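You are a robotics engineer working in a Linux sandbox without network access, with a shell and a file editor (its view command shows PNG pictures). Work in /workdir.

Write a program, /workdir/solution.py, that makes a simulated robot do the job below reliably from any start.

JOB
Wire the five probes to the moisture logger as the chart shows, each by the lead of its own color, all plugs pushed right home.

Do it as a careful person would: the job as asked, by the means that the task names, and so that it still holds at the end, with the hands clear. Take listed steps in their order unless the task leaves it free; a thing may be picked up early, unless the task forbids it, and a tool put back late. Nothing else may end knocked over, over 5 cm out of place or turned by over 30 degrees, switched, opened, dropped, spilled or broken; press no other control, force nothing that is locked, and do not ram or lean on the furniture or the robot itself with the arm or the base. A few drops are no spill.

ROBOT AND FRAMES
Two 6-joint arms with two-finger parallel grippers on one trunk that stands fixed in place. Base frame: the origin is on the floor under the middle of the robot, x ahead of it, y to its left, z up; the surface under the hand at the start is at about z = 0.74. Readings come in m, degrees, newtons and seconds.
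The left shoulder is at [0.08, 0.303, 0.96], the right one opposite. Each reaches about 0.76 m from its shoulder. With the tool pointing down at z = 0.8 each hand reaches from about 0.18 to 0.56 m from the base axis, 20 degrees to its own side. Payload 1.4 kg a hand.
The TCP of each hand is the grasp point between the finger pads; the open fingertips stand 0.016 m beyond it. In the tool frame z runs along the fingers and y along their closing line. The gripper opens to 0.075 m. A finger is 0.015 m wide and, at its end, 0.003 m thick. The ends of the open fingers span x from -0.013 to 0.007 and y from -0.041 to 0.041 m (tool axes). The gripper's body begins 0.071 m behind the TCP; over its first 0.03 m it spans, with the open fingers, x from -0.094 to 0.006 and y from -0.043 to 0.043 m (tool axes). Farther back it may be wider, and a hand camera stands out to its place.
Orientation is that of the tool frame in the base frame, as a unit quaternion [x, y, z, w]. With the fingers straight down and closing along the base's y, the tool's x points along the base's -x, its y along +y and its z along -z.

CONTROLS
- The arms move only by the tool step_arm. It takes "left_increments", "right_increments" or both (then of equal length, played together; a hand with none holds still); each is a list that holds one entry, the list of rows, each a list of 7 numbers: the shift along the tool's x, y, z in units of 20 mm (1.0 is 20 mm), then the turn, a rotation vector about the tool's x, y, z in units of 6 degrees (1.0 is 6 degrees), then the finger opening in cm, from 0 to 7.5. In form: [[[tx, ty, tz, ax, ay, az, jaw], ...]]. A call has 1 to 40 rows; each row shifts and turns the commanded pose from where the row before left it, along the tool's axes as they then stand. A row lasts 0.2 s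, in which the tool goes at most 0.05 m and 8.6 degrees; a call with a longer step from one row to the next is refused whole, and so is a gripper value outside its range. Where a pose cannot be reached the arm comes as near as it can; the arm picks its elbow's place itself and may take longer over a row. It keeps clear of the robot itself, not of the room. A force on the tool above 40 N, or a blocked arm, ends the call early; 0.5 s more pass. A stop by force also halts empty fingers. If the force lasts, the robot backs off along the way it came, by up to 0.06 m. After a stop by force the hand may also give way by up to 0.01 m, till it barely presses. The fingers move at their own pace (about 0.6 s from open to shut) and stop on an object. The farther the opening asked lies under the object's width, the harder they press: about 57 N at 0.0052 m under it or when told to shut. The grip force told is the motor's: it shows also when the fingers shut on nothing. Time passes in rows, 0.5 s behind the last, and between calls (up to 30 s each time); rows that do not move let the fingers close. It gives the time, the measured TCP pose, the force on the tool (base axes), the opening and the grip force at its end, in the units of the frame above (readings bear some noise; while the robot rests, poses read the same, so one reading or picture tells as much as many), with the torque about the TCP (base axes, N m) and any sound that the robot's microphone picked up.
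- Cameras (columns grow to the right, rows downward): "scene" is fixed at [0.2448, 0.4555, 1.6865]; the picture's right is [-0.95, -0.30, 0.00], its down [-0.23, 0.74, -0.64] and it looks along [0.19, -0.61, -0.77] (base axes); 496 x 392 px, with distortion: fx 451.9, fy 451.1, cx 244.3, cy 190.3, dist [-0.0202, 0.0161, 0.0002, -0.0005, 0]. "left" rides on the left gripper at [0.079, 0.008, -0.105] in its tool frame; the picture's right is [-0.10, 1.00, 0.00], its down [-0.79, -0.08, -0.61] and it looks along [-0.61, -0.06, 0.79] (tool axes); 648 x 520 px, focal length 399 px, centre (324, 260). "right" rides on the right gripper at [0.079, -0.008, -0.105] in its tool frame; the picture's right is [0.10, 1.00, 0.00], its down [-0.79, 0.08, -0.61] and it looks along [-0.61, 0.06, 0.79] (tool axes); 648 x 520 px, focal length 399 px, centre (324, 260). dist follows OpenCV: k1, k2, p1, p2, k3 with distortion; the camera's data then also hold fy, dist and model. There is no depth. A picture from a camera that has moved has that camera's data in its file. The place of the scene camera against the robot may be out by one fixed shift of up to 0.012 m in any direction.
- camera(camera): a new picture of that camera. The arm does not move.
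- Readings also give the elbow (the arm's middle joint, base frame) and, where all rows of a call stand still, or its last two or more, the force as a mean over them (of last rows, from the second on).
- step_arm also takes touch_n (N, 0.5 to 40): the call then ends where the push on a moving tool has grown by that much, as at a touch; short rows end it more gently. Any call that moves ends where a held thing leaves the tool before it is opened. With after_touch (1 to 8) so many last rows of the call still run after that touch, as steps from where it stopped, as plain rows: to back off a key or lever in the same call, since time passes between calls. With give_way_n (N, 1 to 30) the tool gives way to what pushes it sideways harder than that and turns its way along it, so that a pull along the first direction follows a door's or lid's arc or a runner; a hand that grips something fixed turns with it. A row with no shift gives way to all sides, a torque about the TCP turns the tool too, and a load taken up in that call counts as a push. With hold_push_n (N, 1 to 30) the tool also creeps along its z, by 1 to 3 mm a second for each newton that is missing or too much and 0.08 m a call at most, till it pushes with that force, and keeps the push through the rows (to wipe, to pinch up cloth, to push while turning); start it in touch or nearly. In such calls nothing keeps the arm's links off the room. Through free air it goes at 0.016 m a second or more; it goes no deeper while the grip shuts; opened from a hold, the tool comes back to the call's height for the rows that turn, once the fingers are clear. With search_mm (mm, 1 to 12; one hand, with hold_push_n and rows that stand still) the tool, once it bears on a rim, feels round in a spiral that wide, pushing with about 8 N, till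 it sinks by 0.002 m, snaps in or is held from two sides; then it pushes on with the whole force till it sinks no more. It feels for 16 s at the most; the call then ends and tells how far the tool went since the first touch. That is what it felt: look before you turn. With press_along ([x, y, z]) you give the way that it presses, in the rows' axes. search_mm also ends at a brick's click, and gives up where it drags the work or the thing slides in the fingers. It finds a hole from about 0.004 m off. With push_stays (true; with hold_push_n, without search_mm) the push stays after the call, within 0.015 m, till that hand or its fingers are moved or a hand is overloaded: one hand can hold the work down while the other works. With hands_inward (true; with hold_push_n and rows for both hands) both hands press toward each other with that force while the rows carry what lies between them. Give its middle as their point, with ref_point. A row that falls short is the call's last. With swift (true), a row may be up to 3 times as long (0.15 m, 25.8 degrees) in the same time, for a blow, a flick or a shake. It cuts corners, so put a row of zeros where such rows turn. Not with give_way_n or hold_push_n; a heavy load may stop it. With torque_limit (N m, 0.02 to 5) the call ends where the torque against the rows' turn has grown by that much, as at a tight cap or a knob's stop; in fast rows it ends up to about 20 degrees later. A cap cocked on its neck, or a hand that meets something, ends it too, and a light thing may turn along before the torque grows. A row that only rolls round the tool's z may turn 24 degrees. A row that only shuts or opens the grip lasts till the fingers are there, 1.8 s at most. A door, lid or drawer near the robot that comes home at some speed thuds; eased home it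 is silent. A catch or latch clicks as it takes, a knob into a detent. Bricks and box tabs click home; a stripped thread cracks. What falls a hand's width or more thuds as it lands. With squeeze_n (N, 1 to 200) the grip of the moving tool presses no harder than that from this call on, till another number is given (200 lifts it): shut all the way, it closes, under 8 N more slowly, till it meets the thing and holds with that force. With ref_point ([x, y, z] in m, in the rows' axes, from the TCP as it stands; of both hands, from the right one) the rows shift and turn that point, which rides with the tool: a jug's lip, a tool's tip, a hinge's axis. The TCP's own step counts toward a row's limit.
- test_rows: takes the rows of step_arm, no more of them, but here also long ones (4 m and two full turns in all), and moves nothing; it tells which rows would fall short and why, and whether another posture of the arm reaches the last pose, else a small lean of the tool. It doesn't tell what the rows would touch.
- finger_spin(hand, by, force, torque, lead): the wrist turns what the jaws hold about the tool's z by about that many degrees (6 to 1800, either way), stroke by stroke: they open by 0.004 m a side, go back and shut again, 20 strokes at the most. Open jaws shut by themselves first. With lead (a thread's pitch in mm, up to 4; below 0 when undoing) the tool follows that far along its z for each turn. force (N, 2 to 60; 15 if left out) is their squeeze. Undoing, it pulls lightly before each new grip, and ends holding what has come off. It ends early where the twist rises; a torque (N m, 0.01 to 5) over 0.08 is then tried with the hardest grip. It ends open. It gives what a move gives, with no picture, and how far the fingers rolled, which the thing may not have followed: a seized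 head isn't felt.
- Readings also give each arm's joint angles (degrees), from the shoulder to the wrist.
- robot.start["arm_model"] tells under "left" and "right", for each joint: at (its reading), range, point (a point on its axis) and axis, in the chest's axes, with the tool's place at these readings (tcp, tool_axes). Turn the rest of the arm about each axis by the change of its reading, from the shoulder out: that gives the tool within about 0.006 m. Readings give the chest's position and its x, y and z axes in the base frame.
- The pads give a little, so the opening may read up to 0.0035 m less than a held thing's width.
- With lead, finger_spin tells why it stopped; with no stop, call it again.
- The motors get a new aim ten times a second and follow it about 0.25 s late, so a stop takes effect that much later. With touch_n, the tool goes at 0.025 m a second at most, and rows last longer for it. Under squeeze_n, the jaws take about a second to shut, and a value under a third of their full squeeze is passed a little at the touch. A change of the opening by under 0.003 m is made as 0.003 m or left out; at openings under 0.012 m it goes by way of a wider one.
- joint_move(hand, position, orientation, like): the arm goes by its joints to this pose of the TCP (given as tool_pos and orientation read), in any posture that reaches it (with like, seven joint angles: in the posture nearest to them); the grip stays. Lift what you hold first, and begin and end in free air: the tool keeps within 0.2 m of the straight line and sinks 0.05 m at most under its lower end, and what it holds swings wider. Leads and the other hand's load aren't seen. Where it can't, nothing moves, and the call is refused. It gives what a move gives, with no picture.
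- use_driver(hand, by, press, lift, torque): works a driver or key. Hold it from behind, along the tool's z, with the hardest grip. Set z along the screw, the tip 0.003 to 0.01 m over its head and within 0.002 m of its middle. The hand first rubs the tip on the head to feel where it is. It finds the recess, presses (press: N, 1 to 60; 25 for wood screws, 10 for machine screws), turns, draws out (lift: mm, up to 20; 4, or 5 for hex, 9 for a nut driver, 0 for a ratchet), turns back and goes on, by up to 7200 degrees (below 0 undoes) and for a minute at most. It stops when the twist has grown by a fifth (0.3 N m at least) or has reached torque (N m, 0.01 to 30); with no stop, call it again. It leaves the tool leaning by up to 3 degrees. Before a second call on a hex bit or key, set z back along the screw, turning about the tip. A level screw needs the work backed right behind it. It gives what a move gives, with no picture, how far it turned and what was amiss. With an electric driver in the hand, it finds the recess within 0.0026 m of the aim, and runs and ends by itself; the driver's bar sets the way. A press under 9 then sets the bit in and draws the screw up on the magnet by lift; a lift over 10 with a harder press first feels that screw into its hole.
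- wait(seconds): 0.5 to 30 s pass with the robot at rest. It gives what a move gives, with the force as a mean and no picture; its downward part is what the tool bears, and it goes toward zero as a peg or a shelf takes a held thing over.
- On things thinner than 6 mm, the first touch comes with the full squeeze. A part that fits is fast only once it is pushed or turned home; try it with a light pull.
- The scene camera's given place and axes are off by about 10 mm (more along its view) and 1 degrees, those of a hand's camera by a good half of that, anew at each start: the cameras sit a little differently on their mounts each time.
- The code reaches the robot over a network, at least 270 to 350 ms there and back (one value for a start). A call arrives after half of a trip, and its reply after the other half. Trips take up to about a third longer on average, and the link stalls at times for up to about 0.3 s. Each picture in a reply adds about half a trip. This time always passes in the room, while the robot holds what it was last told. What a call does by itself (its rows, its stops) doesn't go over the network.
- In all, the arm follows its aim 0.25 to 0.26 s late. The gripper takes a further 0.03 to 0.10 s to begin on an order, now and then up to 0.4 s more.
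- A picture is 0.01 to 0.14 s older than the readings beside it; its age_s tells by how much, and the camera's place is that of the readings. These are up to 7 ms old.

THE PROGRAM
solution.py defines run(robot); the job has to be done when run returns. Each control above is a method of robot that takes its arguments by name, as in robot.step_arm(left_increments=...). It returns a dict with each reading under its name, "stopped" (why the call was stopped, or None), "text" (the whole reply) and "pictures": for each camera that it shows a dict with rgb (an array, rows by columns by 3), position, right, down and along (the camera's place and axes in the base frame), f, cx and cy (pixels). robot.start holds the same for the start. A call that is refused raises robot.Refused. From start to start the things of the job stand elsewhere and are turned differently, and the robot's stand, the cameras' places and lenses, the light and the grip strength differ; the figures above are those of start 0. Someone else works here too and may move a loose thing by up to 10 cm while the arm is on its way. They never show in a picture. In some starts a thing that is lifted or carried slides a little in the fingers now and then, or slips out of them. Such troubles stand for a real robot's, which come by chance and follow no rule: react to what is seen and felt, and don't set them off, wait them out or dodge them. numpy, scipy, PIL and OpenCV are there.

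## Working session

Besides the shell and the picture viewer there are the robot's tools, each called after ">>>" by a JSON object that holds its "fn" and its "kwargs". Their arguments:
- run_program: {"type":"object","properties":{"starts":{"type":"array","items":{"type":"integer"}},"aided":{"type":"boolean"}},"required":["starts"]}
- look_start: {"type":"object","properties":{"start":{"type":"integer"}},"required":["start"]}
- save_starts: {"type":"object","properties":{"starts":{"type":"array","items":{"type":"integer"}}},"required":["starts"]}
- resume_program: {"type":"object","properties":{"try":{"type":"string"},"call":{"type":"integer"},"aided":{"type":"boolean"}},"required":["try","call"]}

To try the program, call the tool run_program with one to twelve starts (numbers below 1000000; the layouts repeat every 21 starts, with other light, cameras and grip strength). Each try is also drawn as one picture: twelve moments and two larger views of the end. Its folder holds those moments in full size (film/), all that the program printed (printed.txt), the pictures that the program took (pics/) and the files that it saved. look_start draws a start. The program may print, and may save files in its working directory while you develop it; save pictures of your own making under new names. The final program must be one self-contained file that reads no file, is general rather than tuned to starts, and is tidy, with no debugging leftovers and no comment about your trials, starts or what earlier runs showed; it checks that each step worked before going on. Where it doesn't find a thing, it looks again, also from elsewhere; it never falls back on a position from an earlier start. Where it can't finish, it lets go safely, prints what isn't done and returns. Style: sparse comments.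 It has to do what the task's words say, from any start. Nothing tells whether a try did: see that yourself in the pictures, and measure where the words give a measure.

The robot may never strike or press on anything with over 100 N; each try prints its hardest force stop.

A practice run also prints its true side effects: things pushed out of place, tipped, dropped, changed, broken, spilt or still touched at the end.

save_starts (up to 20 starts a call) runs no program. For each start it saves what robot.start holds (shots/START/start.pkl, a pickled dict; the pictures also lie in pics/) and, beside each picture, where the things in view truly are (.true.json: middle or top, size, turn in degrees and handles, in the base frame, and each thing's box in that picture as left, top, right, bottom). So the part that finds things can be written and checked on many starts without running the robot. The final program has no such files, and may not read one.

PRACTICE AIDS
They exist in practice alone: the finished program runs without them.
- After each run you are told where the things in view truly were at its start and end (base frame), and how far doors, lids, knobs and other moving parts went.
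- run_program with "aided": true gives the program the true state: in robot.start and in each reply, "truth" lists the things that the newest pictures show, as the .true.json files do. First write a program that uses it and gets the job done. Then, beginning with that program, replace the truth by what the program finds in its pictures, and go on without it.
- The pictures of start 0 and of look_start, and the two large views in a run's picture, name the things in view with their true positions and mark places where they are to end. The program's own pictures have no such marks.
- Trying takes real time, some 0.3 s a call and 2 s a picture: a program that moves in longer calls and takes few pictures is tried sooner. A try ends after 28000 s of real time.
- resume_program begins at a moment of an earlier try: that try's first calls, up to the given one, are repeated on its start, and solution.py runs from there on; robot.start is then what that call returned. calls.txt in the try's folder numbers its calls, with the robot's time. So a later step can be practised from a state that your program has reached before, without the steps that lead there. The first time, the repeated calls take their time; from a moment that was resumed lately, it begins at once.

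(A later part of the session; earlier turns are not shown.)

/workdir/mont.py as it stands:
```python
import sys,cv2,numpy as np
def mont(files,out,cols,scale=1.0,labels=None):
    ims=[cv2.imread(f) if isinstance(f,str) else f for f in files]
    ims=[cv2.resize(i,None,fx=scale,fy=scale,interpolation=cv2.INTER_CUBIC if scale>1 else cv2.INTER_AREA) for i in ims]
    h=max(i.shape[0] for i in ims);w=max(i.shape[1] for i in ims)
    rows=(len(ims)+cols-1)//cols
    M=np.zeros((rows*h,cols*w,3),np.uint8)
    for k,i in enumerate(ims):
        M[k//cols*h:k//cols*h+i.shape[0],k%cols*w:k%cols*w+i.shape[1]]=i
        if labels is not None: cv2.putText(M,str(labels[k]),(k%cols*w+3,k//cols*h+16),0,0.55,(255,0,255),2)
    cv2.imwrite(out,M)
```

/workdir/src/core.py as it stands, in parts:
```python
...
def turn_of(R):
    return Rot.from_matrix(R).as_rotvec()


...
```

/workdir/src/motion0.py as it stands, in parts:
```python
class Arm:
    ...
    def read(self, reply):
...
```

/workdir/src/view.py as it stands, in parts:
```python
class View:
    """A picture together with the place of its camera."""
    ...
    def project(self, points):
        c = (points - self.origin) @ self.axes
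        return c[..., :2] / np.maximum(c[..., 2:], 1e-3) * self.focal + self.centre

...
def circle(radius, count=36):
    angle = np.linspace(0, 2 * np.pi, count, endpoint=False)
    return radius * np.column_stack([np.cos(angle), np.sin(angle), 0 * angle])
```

>>> {"fn": "run_program", "kwargs": {"starts": [22,23,24,26,30,33,36,38], "aided": true}}

```text
start 22: the program ran to its end; ended at 91 s after 44 calls; force stops 0; side effects: none; picture: runs/012_start22/film.png
truly, at the start (base frame, m): blue probe lead middle [0.373, -0.512, 0.743]; blue probe plug middle [0.366, -0.385, 0.746], turned -1.0 degrees; blue probe plug middle [0.413, -0.391, 0.746], turned 23.0 degrees; green probe lead middle [0.648, -0.265, 0.743]; green probe plug middle [0.593, -0.154, 0.746], turned -165.0 degrees; green probe plug middle [0.637, -0.135, 0.746], turned -162.0 degrees; yellow probe lead middle [0.382, 0.097, 0.743]; yellow probe plug middle [0.35, 0.221, 0.746], turned 36.0 degrees; yellow probe plug middle [0.398, 0.224, 0.746], turned 15.0 degrees; white probe lead middle [0.568, 0.168, 0.743]; white probe plug middle [0.472, 0.243, 0.746], turned 166.0 degrees; white probe plug middle [0.52, 0.24, 0.746], turned 161.0 degrees; red probe lead middle [0.616, -0.634, 0.743]; red probe plug middle [0.549, -0.526, 0.746], turned 59.0 degrees; red probe plug middle [0.594, -0.509, 0.746], turned -170.0 degrees; air probe stand middle [0.467, -0.498, 0.775], turned -86.0 degrees
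truly, at the end (base frame, m): blue probe lead middle [0.373, -0.512, 0.743]; blue probe plug middle [0.366, -0.385, 0.746], turned -1.0 degrees; blue probe plug middle [0.413, -0.391, 0.746], turned 23.0 degrees; green probe lead middle [0.648, -0.265, 0.743]; green probe plug middle [0.593, -0.154, 0.746], turned -165.0 degrees; green probe plug middle [0.637, -0.135, 0.746], turned -162.0 degrees; yellow probe lead middle [0.382, 0.097, 0.743]; yellow probe plug middle [0.35, 0.221, 0.746], turned 36.0 degrees; yellow probe plug middle [0.398, 0.224, 0.746], turned 15.0 degrees; white probe lead middle [0.568, 0.168, 0.743]; white probe plug middle [0.472, 0.243, 0.746], turned 166.0 degrees; white probe plug middle [0.52, 0.24, 0.746], turned 161.0 degrees; red probe lead middle [0.616, -0.634, 0.743]; moisture logger middle [0.387, -0.208, 0.762], turned -91.0 degrees; middle slab core middle [0.505, -0.209, 0.775], turned -94.0 degrees; window slab core middle [0.506, -0.069, 0.775], turned -93.0 degrees

start 23: the program ran to its end; ended at 91 s after 44 calls; force stops 0; side effects: none; picture: runs/012_start23/film.png
truly, at the start (base frame, m): blue probe lead middle [0.455, -0.617, 0.743]; blue probe plug middle [0.362, -0.528, 0.746], turned 42.0 degrees; blue probe plug middle [0.402, -0.5, 0.746], turned 47.0 degrees; green probe lead middle [0.632, -0.365, 0.743]; green probe plug middle [0.606, -0.252, 0.746], turned -170.0 degrees; green probe plug middle [0.652, -0.239, 0.746], turned -168.0 degrees; yellow probe lead middle [0.325, -0.08, 0.743]; yellow probe plug middle [0.367, 0.041, 0.746], turned -29.0 degrees; yellow probe plug middle [0.409, 0.017, 0.746], turned -29.0 degrees; white probe lead middle [0.585, -0.104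, 0.743]; white probe plug middle [0.595, 0.024, 0.746], turned 152.0 degrees; white probe plug middle [0.641, 0.009, 0.746], turned 155.0 degrees; red probe lead middle [0.601, -0.585, 0.743]; red probe plug middle [0.581, -0.459, 0.746], turned 31.0 degrees; red probe plug middle [0.629, -0.461, 0.746], turned 173.0 degrees; moisture logger middle [0.386, -0.266, 0.762], turned -91.0 degrees
truly, at the end (base frame, m): blue probe lead middle [0.455, -0.617, 0.743]; blue probe plug middle [0.362, -0.528, 0.746], turned 42.0 degrees; blue probe plug middle [0.402, -0.5, 0.746], turned 47.0 degrees; green probe lead middle [0.632, -0.365, 0.743]; green probe plug middle [0.606, -0.252, 0.746], turned -170.0 degrees; green probe plug middle [0.652, -0.239, 0.746], turned -168.0 degrees; yellow probe lead middle [0.325, -0.08, 0.743]; yellow probe plug middle [0.367, 0.041, 0.746], turned -29.0 degrees; yellow probe plug middle [0.409, 0.017, 0.746], turned -29.0 degrees; white probe lead middle [0.585, -0.104, 0.743]; white probe plug middle [0.595, 0.024, 0.746], turned 152.0 degrees; white probe plug middle [0.641, 0.009, 0.746], turned 155.0 degrees; red probe lead middle [0.601, -0.585, 0.743]; red probe plug middle [0.581, -0.459, 0.746], turned 31.0 degrees; red probe plug middle [0.629, -0.461, 0.746], turned 173.0 degrees; moisture logger middle [0.386, -0.266, 0.762], turned -91.0 degrees

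start 24: the program ran to its end; ended at 88 s after 44 calls; force stops 0; side effects: none; picture: runs/012_start24/film.png
truly, at the start (base frame, m): blue probe lead middle [0.292, -0.562, 0.737]; blue probe plug middle [0.341, -0.443, 0.746], turned -35.0 degrees; blue probe plug middle [0.38, -0.471, 0.746], turned -35.0 degrees; green probe lead middle [0.662, -0.324, 0.743]; green probe plug middle [0.585, -0.222, 0.746], turned -171.0 degrees; green probe plug middle [0.628, -0.2, 0.746], turned -162.0 degrees; yellow probe lead middle [0.415, 0.11, 0.743]; yellow probe plug middle [0.435, 0.215, 0.746], turned 148.0 degrees; yellow probe plug middle [0.483, 0.219, 0.746], turned 9.0 degrees; white probe lead middle [0.697, -0.001, 0.743]; white probe plug middle [0.625, 0.1, 0.746], turned -156.0 degrees; white probe plug middle [0.666, 0.126, 0.746], turned -154.0 degrees; red probe lead middle [0.618, -0.549, 0.743]; red probe plug middle [0.645, -0.425, 0.746], turned 14.0 degrees; red probe plug middle [0.689, -0.444, 0.746], turned 146.0 degrees; door slab core middle [0.504, -0.372, 0.775], turned -95.0 degrees
truly, at the end (base frame, m): blue probe lead middle [0.292, -0.562, 0.737]; blue probe plug middle [0.341, -0.443, 0.746], turned -35.0 degrees; blue probe plug middle [0.38, -0.471, 0.746], turned -35.0 degrees; green probe lead middle [0.662, -0.324, 0.743]; green probe plug middle [0.585, -0.222, 0.746], turned -171.0 degrees; green probe plug middle [0.628, -0.2, 0.746], turned -162.0 degrees; yellow probe lead middle [0.415, 0.11, 0.743]; yellow probe plug middle [0.435, 0.215, 0.746], turned 148.0 degrees; yellow probe plug middle [0.483, 0.219, 0.746], turned 9.0 degrees; white probe lead middle [0.697, -0.001, 0.743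]; white probe plug middle [0.625, 0.1, 0.746], turned -156.0 degrees; white probe plug middle [0.666, 0.126, 0.746], turned -154.0 degrees; red probe lead middle [0.618, -0.549, 0.743]; red probe plug middle [0.645, -0.425, 0.746], turned 14.0 degrees; red probe plug middle [0.689, -0.444, 0.746], turned 146.0 degrees; moisture logger middle [0.378, -0.22, 0.762], turned -89.0 degrees

start 26: the program ran to its end; ended at 93 s after 44 calls; force stops 0; side effects: none; picture: runs/012_start26/film.png
truly, at the start (base frame, m): blue probe lead middle [0.448, -0.598, 0.743]; blue probe plug middle [0.386, -0.487, 0.746], turned 25.0 degrees; blue probe plug middle [0.431, -0.472, 0.746], turned 49.0 degrees; green probe lead middle [0.641, -0.21, 0.743]; green probe plug middle [0.653, -0.081, 0.746], turned 154.0 degrees; green probe plug middle [0.698, -0.099, 0.746], turned 152.0 degrees; yellow probe lead middle [0.436, 0.0, 0.743]; yellow probe plug middle [0.385, 0.117, 0.746], turned 45.0 degrees; yellow probe plug middle [0.431, 0.127, 0.746], turned 24.0 degrees; white probe lead middle [0.684, -0.037, 0.743]; white probe plug middle [0.722, 0.085, 0.746], turned 125.0 degrees; white probe plug middle [0.765, 0.062, 0.746], turned 138.0 degrees; red probe lead middle [0.66, -0.611, 0.743]; red probe plug middle [0.636, -0.486, 0.746], turned 39.0 degrees; red probe plug middle [0.684, -0.486, 0.746], turned 170.0 degrees; moisture logger middle [0.433, -0.227, 0.762], turned -92.0 degrees
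truly, at the end (base frame, m): blue probe lead middle [0.448, -0.598, 0.743]; blue probe plug middle [0.386, -0.487, 0.746], turned 25.0 degrees; blue probe plug middle [0.431, -0.472, 0.746], turned 49.0 degrees; green probe lead middle [0.641, -0.21, 0.743]; green probe plug middle [0.653, -0.081, 0.746], turned 154.0 degrees; green probe plug middle [0.698, -0.099, 0.746], turned 152.0 degrees; yellow probe lead middle [0.436, 0.0, 0.743]; yellow probe plug middle [0.385, 0.117, 0.746], turned 45.0 degrees; yellow probe plug middle [0.431, 0.127, 0.746], turned 24.0 degrees; white probe lead middle [0.684, -0.037, 0.743]; white probe plug middle [0.722, 0.085, 0.746], turned 125.0 degrees; white probe plug middle [0.765, 0.062, 0.746], turned 138.0 degrees; red probe lead middle [0.66, -0.611, 0.743]; red probe plug middle [0.636, -0.486, 0.746], turned 39.0 degrees; red probe plug middle [0.684, -0.486, 0.746], turned 170.0 degrees; moisture logger middle [0.433, -0.227, 0.762], turned -92.0 degrees

start 30: the program ran to its end; ended at 92 s after 44 calls; force stops 0; side effects: none; picture: runs/012_start30/film.png
truly, at the start (base frame, m): blue probe lead middle [0.323, -0.563, 0.743]; blue probe plug middle [0.339, -0.436, 0.746], turned -13.0 degrees; blue probe plug middle [0.385, -0.451, 0.746], turned 1.0 degrees; green probe lead middle [0.634, -0.32, 0.743]; green probe plug middle [0.603, -0.196, 0.746], turned 166.0 degrees; green probe plug middle [0.651, -0.193, 0.746], turned 175.0 degrees; yellow probe lead middle [0.362, -0.051, 0.743]; yellow probe plug middle [0.322, 0.047, 0.746], turned 124.0 degrees; yellow probe plug middle [0.369, 0.057, 0.746], turned 19.0 degrees; white probe lead middle [0.718, -0.052, 0.743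]; white probe plug middle [0.715, 0.075, 0.746], turned 151.0 degrees; white probe plug middle [0.762, 0.068, 0.746], turned 160.0 degrees; red probe lead middle [0.599, -0.558, 0.743]; red probe plug middle [0.582, -0.431, 0.746], turned 34.0 degrees; red probe plug middle [0.63, -0.434, 0.746], turned 166.0 degrees; moisture logger middle [0.378, -0.23, 0.762], turned -88.0 degrees
truly, at the end (base frame, m): blue probe lead middle [0.323, -0.563, 0.743]; blue probe plug middle [0.339, -0.436, 0.746], turned -13.0 degrees; blue probe plug middle [0.385, -0.451, 0.746], turned 1.0 degrees; green probe lead middle [0.634, -0.32, 0.743]; green probe plug middle [0.603, -0.196, 0.746], turned 166.0 degrees; green probe plug middle [0.651, -0.193, 0.746], turned 175.0 degrees; yellow probe lead middle [0.362, -0.051, 0.743]; yellow probe plug middle [0.322, 0.047, 0.746], turned 124.0 degrees; yellow probe plug middle [0.369, 0.057, 0.746], turned 19.0 degrees; white probe lead middle [0.718, -0.052, 0.743]; white probe plug middle [0.715, 0.075, 0.746], turned 151.0 degrees; white probe plug middle [0.762, 0.068, 0.746], turned 160.0 degrees; red probe lead middle [0.599, -0.558, 0.743]; red probe plug middle [0.63, -0.434, 0.746], turned 166.0 degrees; moisture logger middle [0.378, -0.23, 0.762], turned -88.0 degrees; middle slab core middle [0.5, -0.243, 0.775], turned -101.0 degrees

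start 33: the program ran to its end; ended at 92 s after 44 calls; force stops 0; side effects: none; picture: runs/012_start33/film.png
truly, at the start (base frame, m): blue probe lead middle [0.492, -0.546, 0.743]; blue probe plug middle [0.424, -0.442, 0.746], turned 32.0 degrees; blue probe plug middle [0.466, -0.419, 0.746], turned 39.0 degrees; green probe lead middle [0.667, -0.313, 0.743]; green probe plug middle [0.665, -0.198, 0.746], turned 139.0 degrees; green probe plug middle [0.709, -0.219, 0.746], turned 143.0 degrees; yellow probe lead middle [0.474, 0.094, 0.743]; yellow probe plug middle [0.418, 0.196, 0.746], turned 176.0 degrees; yellow probe plug middle [0.457, 0.224, 0.746], turned 42.0 degrees; white probe lead middle [0.621, 0.127, 0.743]; white probe plug middle [0.619, 0.258, 0.746], turned 140.0 degrees; white probe plug middle [0.66, 0.232, 0.746], turned 135.0 degrees; red probe lead middle [0.642, -0.518, 0.743]; red probe plug middle [0.662, -0.39, 0.746], turned 146.0 degrees; red probe plug middle [0.706, -0.41, 0.746], turned 150.0 degrees; moisture logger middle [0.437, -0.208, 0.762], turned -89.0 degrees
truly, at the end (base frame, m): blue probe lead middle [0.492, -0.546, 0.743]; blue probe plug middle [0.424, -0.442, 0.746], turned 32.0 degrees; blue probe plug middle [0.466, -0.419, 0.746], turned 39.0 degrees; green probe lead middle [0.667, -0.313, 0.743]; green probe plug middle [0.665, -0.198, 0.746], turned 139.0 degrees; green probe plug middle [0.709, -0.219, 0.746], turned 143.0 degrees; yellow probe lead middle [0.474, 0.094, 0.743]; yellow probe plug middle [0.418, 0.196, 0.746], turned 176.0 degrees; yellow probe plug middle [0.457, 0.224, 0.746], turned 42.0 degrees; white probe lead middle [0.621, 0.127, 0.743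]; white probe plug middle [0.619, 0.258, 0.746], turned 140.0 degrees; white probe plug middle [0.66, 0.232, 0.746], turned 135.0 degrees; red probe lead middle [0.642, -0.518, 0.743]; red probe plug middle [0.662, -0.39, 0.746], turned 146.0 degrees; red probe plug middle [0.706, -0.41, 0.746], turned 150.0 degrees; moisture logger middle [0.437, -0.208, 0.762], turned -89.0 degrees

start 36: the program ran to its end; ended at 92 s after 44 calls; force stops 0; side effects: none; picture: runs/012_start36/film.png
truly, at the start (base frame, m): blue probe lead middle [0.289, -0.043, 0.736]; blue probe plug middle [0.328, 0.078, 0.746], turned -30.0 degrees; blue probe plug middle [0.369, 0.054, 0.746], turned -31.0 degrees; green probe lead middle [0.636, 0.259, 0.743]; green probe plug middle [0.598, 0.381, 0.746], turned 169.0 degrees; green probe plug middle [0.646, 0.386, 0.746], turned 178.0 degrees; yellow probe lead middle [0.322, 0.586, 0.743]; yellow probe plug middle [0.328, 0.713, 0.746], turned -2.0 degrees; yellow probe plug middle [0.374, 0.702, 0.746], turned -3.0 degrees; white probe lead middle [0.651, 0.529, 0.743]; white probe plug middle [0.588, 0.641, 0.746], turned 178.0 degrees; white probe plug middle [0.634, 0.656, 0.746], turned -172.0 degrees; red probe lead middle [0.637, -0.037, 0.743]; red probe plug middle [0.601, 0.085, 0.746], turned 44.0 degrees; red probe plug middle [0.649, 0.09, 0.746], turned 175.0 degrees; door slab core middle [0.504, 0.145, 0.775], turned -91.0 degrees
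truly, at the end (base frame, m): blue probe lead middle [0.289, -0.043, 0.736]; blue probe plug middle [0.328, 0.078, 0.746], turned -30.0 degrees; blue probe plug middle [0.369, 0.054, 0.746], turned -31.0 degrees; green probe lead middle [0.636, 0.259, 0.743]; green probe plug middle [0.598, 0.381, 0.746], turned 169.0 degrees; green probe plug middle [0.646, 0.386, 0.746], turned 178.0 degrees; yellow probe lead middle [0.322, 0.586, 0.743]; yellow probe plug middle [0.328, 0.713, 0.746], turned -2.0 degrees; yellow probe plug middle [0.374, 0.702, 0.746], turned -3.0 degrees; white probe lead middle [0.651, 0.529, 0.743]; white probe plug middle [0.588, 0.641, 0.746], turned 178.0 degrees; white probe plug middle [0.634, 0.656, 0.746], turned -172.0 degrees; red probe lead middle [0.637, -0.037, 0.743]; red probe plug middle [0.601, 0.085, 0.746], turned 44.0 degrees; red probe plug middle [0.649, 0.09, 0.746], turned 175.0 degrees; moisture logger middle [0.385, 0.296, 0.762], turned -87.0 degrees

start 38: the program ran to its end; ended at 93 s after 44 calls; force stops 0; side effects: none; picture: runs/012_start38/film.png
truly, at the start (base frame, m): blue probe lead middle [0.382, -0.005, 0.743]; blue probe plug middle [0.33, 0.112, 0.746], turned 20.0 degrees; blue probe plug middle [0.377, 0.123, 0.746], turned 44.0 degrees; green probe lead middle [0.602, 0.272, 0.743]; green probe plug middle [0.61, 0.4, 0.746], turned 148.0 degrees; green probe plug middle [0.656, 0.388, 0.746], turned 157.0 degrees; yellow probe lead middle [0.328, 0.528, 0.743]; yellow probe plug middle [0.328, 0.656, 0.746], turned 18.0 degrees; yellow probe plug middle [0.375, 0.647, 0.746], turned 1.0 degrees; white probe lead middle [0.556, 0.631, 0.743]; white probe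 plug middle [0.523, 0.758, 0.746], turned 164.0 degrees; white probe plug middle [0.57, 0.749, 0.746], turned 161.0 degrees; red probe lead middle [0.59, -0.087, 0.743]; red probe plug middle [0.595, 0.041, 0.746], turned 26.0 degrees; red probe plug middle [0.642, 0.03, 0.746], turned 157.0 degrees; moisture logger middle [0.379, 0.293, 0.762], turned -87.0 degrees
truly, at the end (base frame, m): blue probe lead middle [0.382, -0.005, 0.743]; blue probe plug middle [0.33, 0.112, 0.746], turned 20.0 degrees; green probe lead middle [0.602, 0.272, 0.743]; green probe plug middle [0.61, 0.4, 0.746], turned 148.0 degrees; green probe plug middle [0.656, 0.388, 0.746], turned 157.0 degrees; yellow probe lead middle [0.328, 0.528, 0.743]; yellow probe plug middle [0.328, 0.656, 0.746], turned 18.0 degrees; yellow probe plug middle [0.375, 0.647, 0.746], turned 1.0 degrees; white probe lead middle [0.556, 0.631, 0.743]; white probe plug middle [0.523, 0.758, 0.746], turned 164.0 degrees; white probe plug middle [0.57, 0.749, 0.746], turned 161.0 degrees; red probe lead middle [0.59, -0.087, 0.743]; red probe plug middle [0.595, 0.041, 0.746], turned 26.0 degrees; red probe plug middle [0.642, 0.03, 0.746], turned 157.0 degrees; moisture logger middle [0.379, 0.293, 0.762], turned -87.0 degrees; window slab core middle [0.494, 0.417, 0.775], turned -87.0 degrees
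```

```bash
cd /workdir && python3 - <<'EOF'
from mont import *
import pickle
rec=pickle.load(open('runs/012_start26/rec.pkl','rb'))
mont([r['pic']['rgb'][::-1,::-1,::-1][100:].copy() for r in rec[2:14]],'v/a.png',3,0.8,[r['side'] for r in rec[2:14]])
print(rec[0]['pic'].keys())
EOF
```

```text
dict_keys(['position', 'right', 'down', 'along', 'f', 'cx', 'cy', 'age_s', 'rgb'])
```

View /workdir/v/a.png

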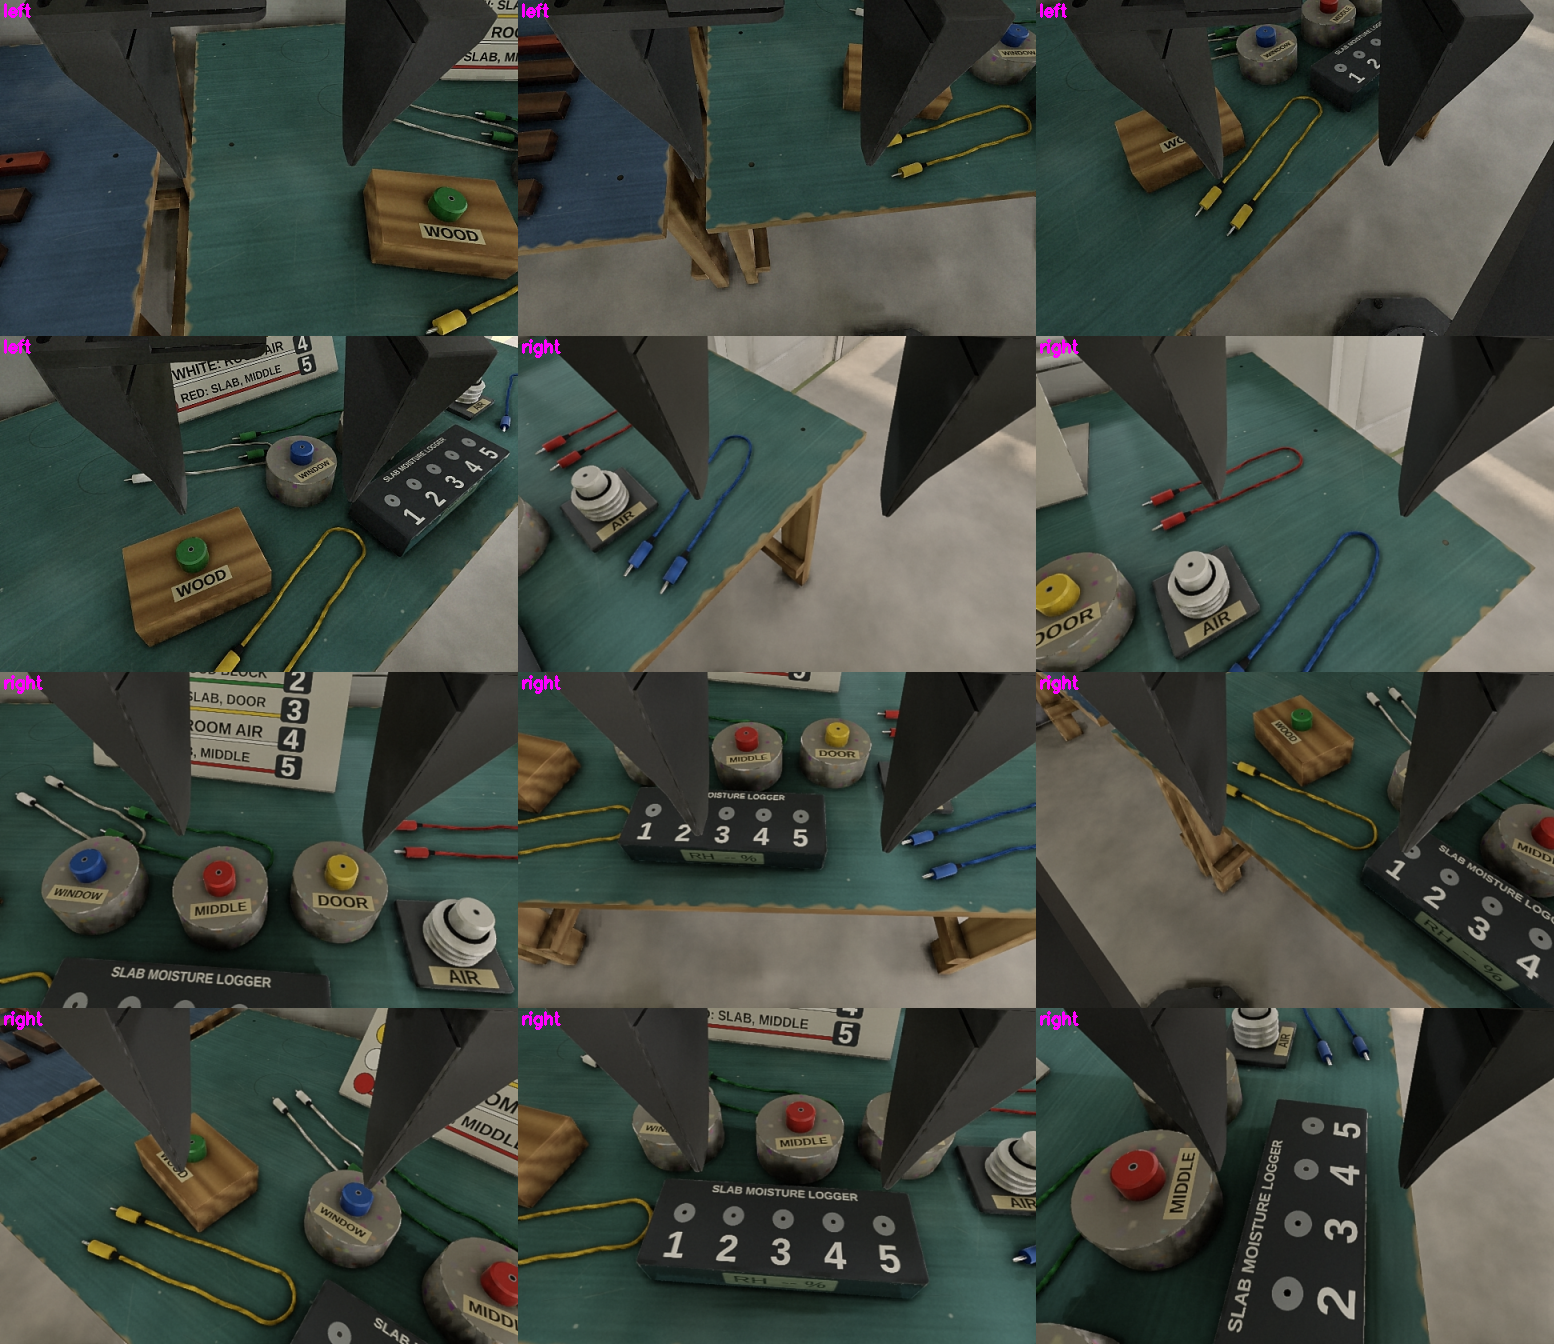

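```bash
cd /workdir && cat > dev.py <<'EOF'
import pickle,glob,time,sys,json
from mont import mont
for _f in ('core','view'): exec(open(f'/workdir/src/{_f}.py').read())
np.set_printoptions(precision=1,suppress=True,linewidth=200)
def bgr(v): return v.rgb[...,::-1].copy()
def dots(im,uv,c=(0,255,255),r=1):
    for p in np.reshape(uv,(-1,2)):
        if np.all(np.abs(p)<3000): cv2.circle(im,(int(round(p[0]*8)),int(round(p[1]*8))),int(r*8),c,-1,cv2.LINE_AA,3)
LOGGER={22:(0.387,-0.208,-91),23:(.386,-.266,-91),24:(.378,-.22,-89),26:(.433,-.227,-92),30:(.378,-.23,-88),33:(.437,-.208,-89),36:(.385,.296,-87),38:(.379,.293,-87)}
EOF
python3 - <<'EOF'
exec(open('dev.py').read())
def finger(g,s):
    P=[]
    for z,x0,t in [(0.016,-0.004,0.003),(0,-0.016,0.006),(-0.03,-0.042,0.016),(-0.054,-0.094,0.026)]:
        P+=[(0.007,s*g/2,z),(0.007,s*(g/2+t),z),(x0,s*g/2,z),(x0,s*(g/2+0.003),z)]
    return np.array(P)
ims=[]
for s,i in [(22,12),(22,14),(22,16),(36,12),(36,14),(36,16)]:
    r=pickle.load(open(f'runs/012_start{s}/rec.pkl','rb'))[i]; v=View(r['pic']); im=bgr(v)
    im=np.uint8(255*(im/255)**0.6)
    for sg in(1,-1):
        uv=v.project(r['p']+finger(r['opening'],sg)@r['R'].T); cv2.polylines(im,[cv2.convexHull(np.int32(uv))],True,(0,255,255)); dots(im,uv,(0,0,255),2)
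    dots(im,v.project(r['p']+np.array([(0.006,y,-0.056) for y in np.linspace(-.05,.05,11)])@r['R'].T),(255,0,0),2)
    ims.append(im)
    print(r['side'],r['opening'],r['R'].T@(v.origin-r['p'])*1000,v.focal,v.centre)
mont(ims,'v/a.png',3,0.8)
EOF
```

```text
right 0.075 [  78.4   -8.5 -104.3] [398.7 398.7] [324. 260.]
right 0.0 [  78.6   -7.  -103.9] [398.7 398.7] [324. 260.]
right 0.03 [  79.2   -9.3 -104.6] [398.7 398.7] [324. 260.]
left 0.0751 [  79.9    8.2 -104.4] [398.7 398.7] [324. 260.]
left 0.0 [  80.     7.4 -104.5] [398.7 398.7] [324. 260.]
left 0.0299 [  79.8    8.3 -104.5] [398.7 398.7] [324. 260.]
```

View /workdir/v/a.png

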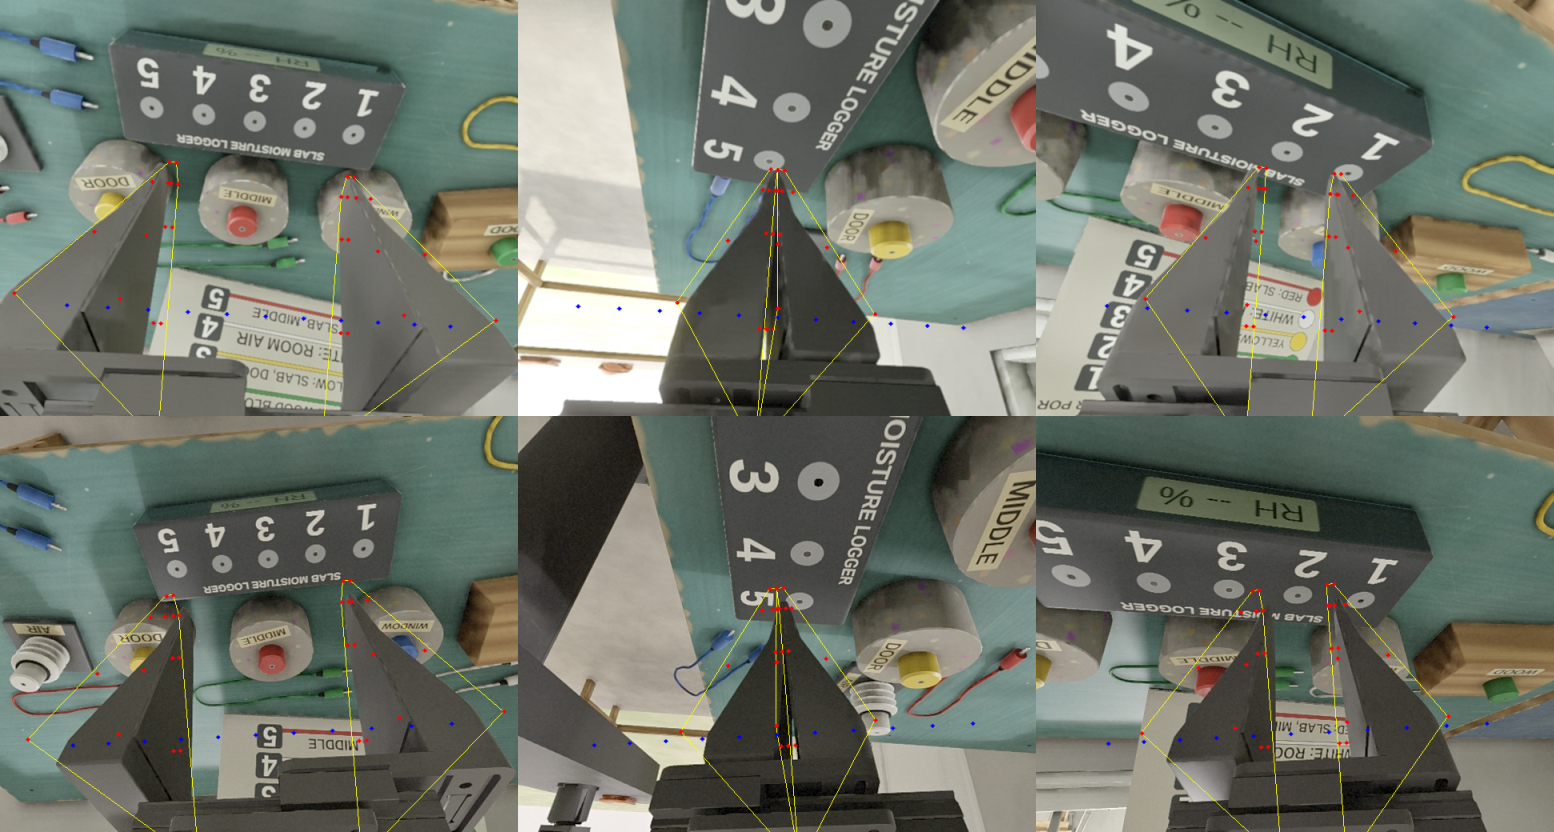

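```bash
cd /workdir && python3 - <<'EOF'
exec(open('dev.py').read())
np.set_printoptions(precision=2,suppress=True,linewidth=200)
out=[]
for s in range(40):
    d=pickle.load(open(f'shots/{s}/start.pkl','rb'))
    for c in ('left','right'):
        v=View(d['pictures'][c]); t=v.tone
        a=t[...,0]-t[...,1]; b=t[...,2]-t[...,1]
        m=(a<-0.25)&(abs(b)<0.22)
        if m.mean()>0.1: out.append([np.median(a[m]),np.median(b[m]),np.exp(np.median(t[...,1][m]))-8,np.std(a[m]),np.std(b[m])])
out=np.array(out); print(len(out)); print(np.percentile(out,[0,10,50,90,100],axis=0))
r=pickle.load(open(f'runs/012_start22/rec.pkl','rb'))
print({k:v for k,v in r[14]['pic'].items() if k!='rgb'})
for x in r[6:]:
    v=View(x['pic']); print(x['R'].T@(v.origin-x['p'])*1000, np.degrees(turn_of(x['R'].T@v.axes)), x['pic']['age_s'])
for s in (0,1,2,15):
  d=pickle.load(open(f'shots/{s}/start.pkl','rb'))
  for c in ('left','right'):
    v=View(d['pictures'][c]); R=Rot.from_quat(d[c+'_orientation']).as_matrix(); print(c,R.T@(v.origin-d[c+'_tool_pos'])*1000, np.degrees(turn_of(R.T@v.axes)),v.focal,v.centre,v.size)
EOF
```

```text
80
[[ -0.46  -0.14  53.67   0.02   0.02]
 [ -0.4   -0.12  63.03   0.03   0.02]
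 [ -0.37  -0.06  75.03   0.04   0.04]
 [ -0.32  -0.02  94.06   0.05   0.08]
 [ -0.28   0.03 105.7    0.07   0.12]]
{'position': array([ 0.36, -0.14,  0.92]), 'right': array([ 0.97,  0.26, -0.04]), 'down': array([ 0.17, -0.51,  0.84]), 'along': array([ 0.2 , -0.82, -0.54]), 'f': 398.7, 'cx': 324.0, 'cy': 260.0, 'age_s': 0.022}
[  78.02   -7.73 -104.61] [-30.57 -27.68  81.16] 0.02
[  78.01   -8.14 -104.23] [-30.64 -27.7   81.24] 0.048
[  78.79   -8.57 -104.06] [-30.63 -27.81  81.14] 0.028
[  78.84   -8.34 -104.39] [-30.67 -27.79  81.28] 0.043
[  79.11   -8.76 -104.57] [-30.54 -27.79  81.24] 0.024
[  79.17   -8.94 -104.6 ] [-30.53 -27.76  81.21] 0.028
[  78.41   -8.48 -104.31] [-30.57 -27.77  81.23] 0.047
[  78.16   -7.14 -104.44] [-30.62 -27.69  81.28] 0.027
[  78.58   -7.05 -103.85] [-30.63 -27.81  81.16] 0.022
[  78.78   -8.67 -104.07] [-30.69 -27.81  81.1 ] 0.025
[  79.16   -9.27 -104.57] [-30.63 -27.77  81.12] 0.029
[  80.06   -8.78 -104.24] [-30.64 -27.79  81.17] 0.043
[  79.93   -8.42 -104.7 ] [-30.5  -27.89  81.24] 0.034
[  78.21   -8.2  -104.09] [-30.52 -27.79  81.33] 0.027
left [  79.23    8.64 -104.02] [-28.61 -31.48  91.73] [398.7 398.7] [324. 260.] [648 520]
right [  78.86   -6.78 -104.07] [-30.77 -27.81  81.04] [398.7 398.7] [324. 260.] [648 520]
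left [  78.28    7.38 -104.22] [-28.48 -31.34  91.77] [398.7 398.7] [324. 260.] [648 520]
right [  78.03   -9.25 -104.37] [-30.48 -27.72  81.14] [398.7 398.7] [324. 260.] [648 520]
left [  78.73    6.91 -104.26] [-28.36 -31.31  91.73] [398.7 398.7] [324. 260.] [648 520]
right [  78.1    -9.01 -104.29] [-30.48 -27.71  81.16] [398.7 398.7] [324. 260.] [648 520]
left [  79.      6.66 -104.08] [-28.46 -31.24  91.7 ] [398.7 398.7] [324. 260.] [648 520]
right [  79.97   -9.35 -104.34] [-30.58 -27.64  81.17] [398.7 398.7] [324. 260.] [648 520]
```

```bash
cd /workdir && ls && ls runs | head -80 && cat src/core.py src/view.py
```

```text
dev.py
e1.py
e2.py
e3.py
e4.py
e5.py
e6.py
e7.py
e8.py
ecommon.py
hs.py
kin.py
m1.py
mont.py
param
pics
runs
sh.py
shots
solution.py
src
start0
tr.py
v
003_start0
004_start0
005_start0
005_start4
006_start21
007_start0
007_start16
007_start4
007_start8
008_start16
008_start4
008_start8
009_start4
010_start4
011_start22
011_start23
011_start24
011_start26
011_start28
011_start30
011_start33
011_start34
011_start36
011_start38
012_start22
012_start23
012_start24
012_start26
012_start30
012_start33
012_start36
012_start38
import cv2
import numpy as np
from scipy.optimize import least_squares
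from scipy.spatial.transform import Rotation as Rot

UP = np.array([0.0, 0.0, 1.0])
JOINTS = [0, 1, 3, 4, 5, 6]
FRICTION_LAG = np.radians([0.3, 1.0, 0.7, 0.65, 0.6, 0.45])


def unit(v):
    v = np.asarray(v, float)
    return v / max(np.linalg.norm(v), 1e-12)


def norm(v):
    return float(np.linalg.norm(v))


def turn(v):
    return cv2.Rodrigues(np.asarray(v, float))[0]


def turn_of(R):
    return Rot.from_matrix(R).as_rotvec()


def heading(deg):
    return np.array([np.cos(np.radians(deg)), np.sin(np.radians(deg)), 0.0])


def frame(z, x):
    """Axes with the given z and with x as near to the given one as can be."""
    z = unit(z)
    x = unit(x - np.dot(x, z) * z)
    return np.column_stack([x, np.cross(z, x), z])


def wrap(angle):
    return (angle + np.pi) % (2 * np.pi) - np.pi


def turns(axis, angles):
    return Rot.from_rotvec(np.multiply.outer(np.atleast_1d(angles), axis)).as_matrix()


class Kinematics:
    """A base yaw, three parallel pitch joints, a wrist yaw and a roll."""

    def __init__(self, start, side):
        model = start["arm_model"][side]
        chest = np.array(start["chest position"])
        self.at = np.radians(model["at"])[JOINTS]
        self.range = np.radians(model["range"])[JOINTS]
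        self.point = np.array(model["point"])[JOINTS] + chest
        self.axis = np.array([unit(model["axis"][k]) for k in JOINTS])
        self.tcp = np.array(model["tcp"]) + chest
        self.axes = Rot.from_matrix(np.array(model["tool_axes"]).T).as_matrix()
        wrist = self.point[5] + self.axis[5] * np.dot(self.point[4] - self.point[5], self.axis[5])
        self.wrist = self.axes.T @ (wrist - self.tcp)
        outward = np.cross(self.axis[1], UP)
        self.bearing = np.arctan2(outward[1], outward[0])
        chain = np.vstack([self.point[1:4], wrist]) - self.point[0]
        chain = chain @ outward - 1j * chain[:, 2]
        self.shoulder, self.links = chain[0], np.diff(chain)
        self.pitch = np.arctan2(-self.axes[2, 2], self.axes[:, 2] @ outward)
        self.yaw = np.arcsin(self.axes[:, 2] @ self.axis[1])
        self.yaw_sign = np.sign(np.cross(self.axis[4], self.axes[:, 2]) @ self.axis[1])

    def forward(self, q):
        """The tool's position and axes, and a point on each joint's axis."""
        R, t = np.eye(3), np.zeros(3)
        points = np.empty((6, 3))
        for i, d in enumerate(q - self.at):
            points[i] = R @ self.point[i] + t
            R = R @ turn(self.axis[i] * d)
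            t = points[i] - R @ self.point[i]
        return R @ self.tcp + t, R @ self.axes, points

    def inverse(self, p, R):
        """Joint angles for one pose or many; NaN where the arm is too short."""
        single = np.ndim(R) == 2 and np.ndim(p) == 1
        R = np.reshape(R, (-1, 3, 3))
        w = p + R @ self.wrist - self.point[0]
        R = np.broadcast_to(R, (len(w), 3, 3))
        z = R[:, :, 2]
        bearing = np.arctan2(w[:, 1], w[:, 0])
        c, s = np.cos(bearing), np.sin(bearing)
        pitch = wrap(np.arctan2(-z[:, 2], z[:, 0] * c + z[:, 1] * s) - self.pitch)
        upper, fore, last = self.links
        span = np.hypot(w[:, 0], w[:, 1]) - 1j * w[:, 2] - self.shoulder - last * np.exp(1j * pitch)
        cosine = (abs(span) ** 2 - abs(upper) ** 2 - abs(fore) ** 2) / (2 * abs(upper * fore))
        elbow = np.arccos(np.clip(cosine, -1, 1)) - np.angle(fore / upper)
        lift = np.angle(span / (upper + fore * np.exp(1j * elbow)))
        yaw = (np.arcsin(np.clip(z[:, 1] * c - z[:, 0] * s, -1, 1)) - self.yaw) * self.yaw_sign
        swivel = wrap(bearing - self.bearing)
        rest = (turns(UP, swivel) @ turns(self.axis[1], pitch) @ turns(self.axis[4], yaw)).transpose(0, 2, 1)
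        roll = Rot.from_matrix(rest @ R @ self.axes.T).as_rotvec() @ self.axis[5]
        q = np.column_stack([swivel * self.axis[0, 2], lift, elbow, pitch - lift - elbow, yaw, roll])
        q = wrap(q + self.at)
        q[np.abs(cosine) > 1] = np.nan
        return q[0] if single else q

    def margin(self, q):
        """Degrees to the nearest joint stop; a straight elbow and a sideways wrist count as stops."""
        room = np.degrees(np.minimum(q - self.range[:, 0], self.range[:, 1] - q)) - [0, 0, 10, 0, 12, 0]
        return np.nan_to_num(room, nan=-99).min(axis=-1)


class View:
    """A picture together with the place of its camera."""

    def __init__(self, picture):
        self.rgb = np.ascontiguousarray(picture["rgb"][..., :3])
        self.origin = np.array(picture["position"], float)
        self.axes = Rot.from_matrix(np.column_stack([picture[k] for k in ("right", "down", "along")])).as_matrix()
        self.focal = np.array([picture["f"], picture.get("fy", picture["f"])], float)
        self.centre = np.array([picture["cx"], picture["cy"]], float)
        self.size = np.array(self.rgb.shape[1::-1])
        self.tone = np.log(cv2.GaussianBlur(self.rgb.astype(np.float32), (0, 0), 0.7) + 8)

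    def project(self, points):
        c = (points - self.origin) @ self.axes
        return c[..., :2] / np.maximum(c[..., 2:], 1e-3) * self.focal + self.centre

    def rays(self, uv):
        c = (np.asarray(uv, float) - self.centre) / self.focal
        return c @ self.axes[:, :2].T + self.axes[:, 2]

    def on_plane(self, uv, z):
        d = self.rays(uv)
        return self.origin + d * (z - self.origin[2]) / np.minimum(d[..., 2:], -1e-3)

    def inside(self, uv, margin=0):
        return np.all((uv >= margin) & (uv < self.size - 1 - margin), axis=-1)


def sample(image, uv):
    flat = np.asarray(uv, np.float32).reshape(-1, 2)
    grid = np.resize(flat, (-(-len(flat) // 1000), 1000, 2))
    out = cv2.remap(image, grid, None, cv2.INTER_LINEAR, borderMode=cv2.BORDER_REPLICATE)
    return out.reshape((-1,) + image.shape[2:])[:len(flat)].reshape(np.shape(uv)[:-1] + image.shape[2:])


def fit_outline(view, image, outline, x, spread, reaches=(6, 3, 2), least=0.1):
    """Move a model until its outline lies on edges of the image.

    outline(x) gives points of the outline and points just outside them, where the image is lower;
    spread is how far each of the model's numbers may be off. Returns x and which points lie on an edge.
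    """
    x = first = np.array(x, float)
    for reach in reaches:
        uv, outer = (view.project(points) for points in outline(x))
        normal = (outer - uv) / np.maximum(np.linalg.norm(outer - uv, axis=1, keepdims=True), 1e-9)
        steps = np.arange(-reach - 1, reach + 1.01, 0.5)
        profile = sample(image, uv[:, None] + steps[:, None] * normal[:, None])
        drop = profile[:, :-4] - profile[:, 4:]
        weight = np.maximum(drop - 0.7 * drop.max(axis=1, keepdims=True), 0) ** 2 + 1e-12
        weight *= np.abs(np.arange(drop.shape[1]) - drop.argmax(axis=1)[:, None]) <= 3
        shift = weight @ steps[2:-2] / weight.sum(axis=1)
        seen = (drop.max(axis=1) > least) & view.inside(uv, 3)
        edge = np.sum(uv * normal, axis=1) + shift

        def misses(y):
            return np.sum(view.project(outline(y)[0]) * normal, axis=1) - edge

        x = least_squares(lambda y: np.r_[misses(y)[seen], (y - first) / spread], x, x_scale=spread,
                          loss="cauchy", f_scale=max(0.6, reach / 4), max_nfev=12).x
    return x, seen & (np.abs(misses(x)) < 1.0)


def circle(radius, count=36):
    angle = np.linspace(0, 2 * np.pi, count, endpoint=False)
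    return radius * np.column_stack([np.cos(angle), np.sin(angle), 0 * angle])
```

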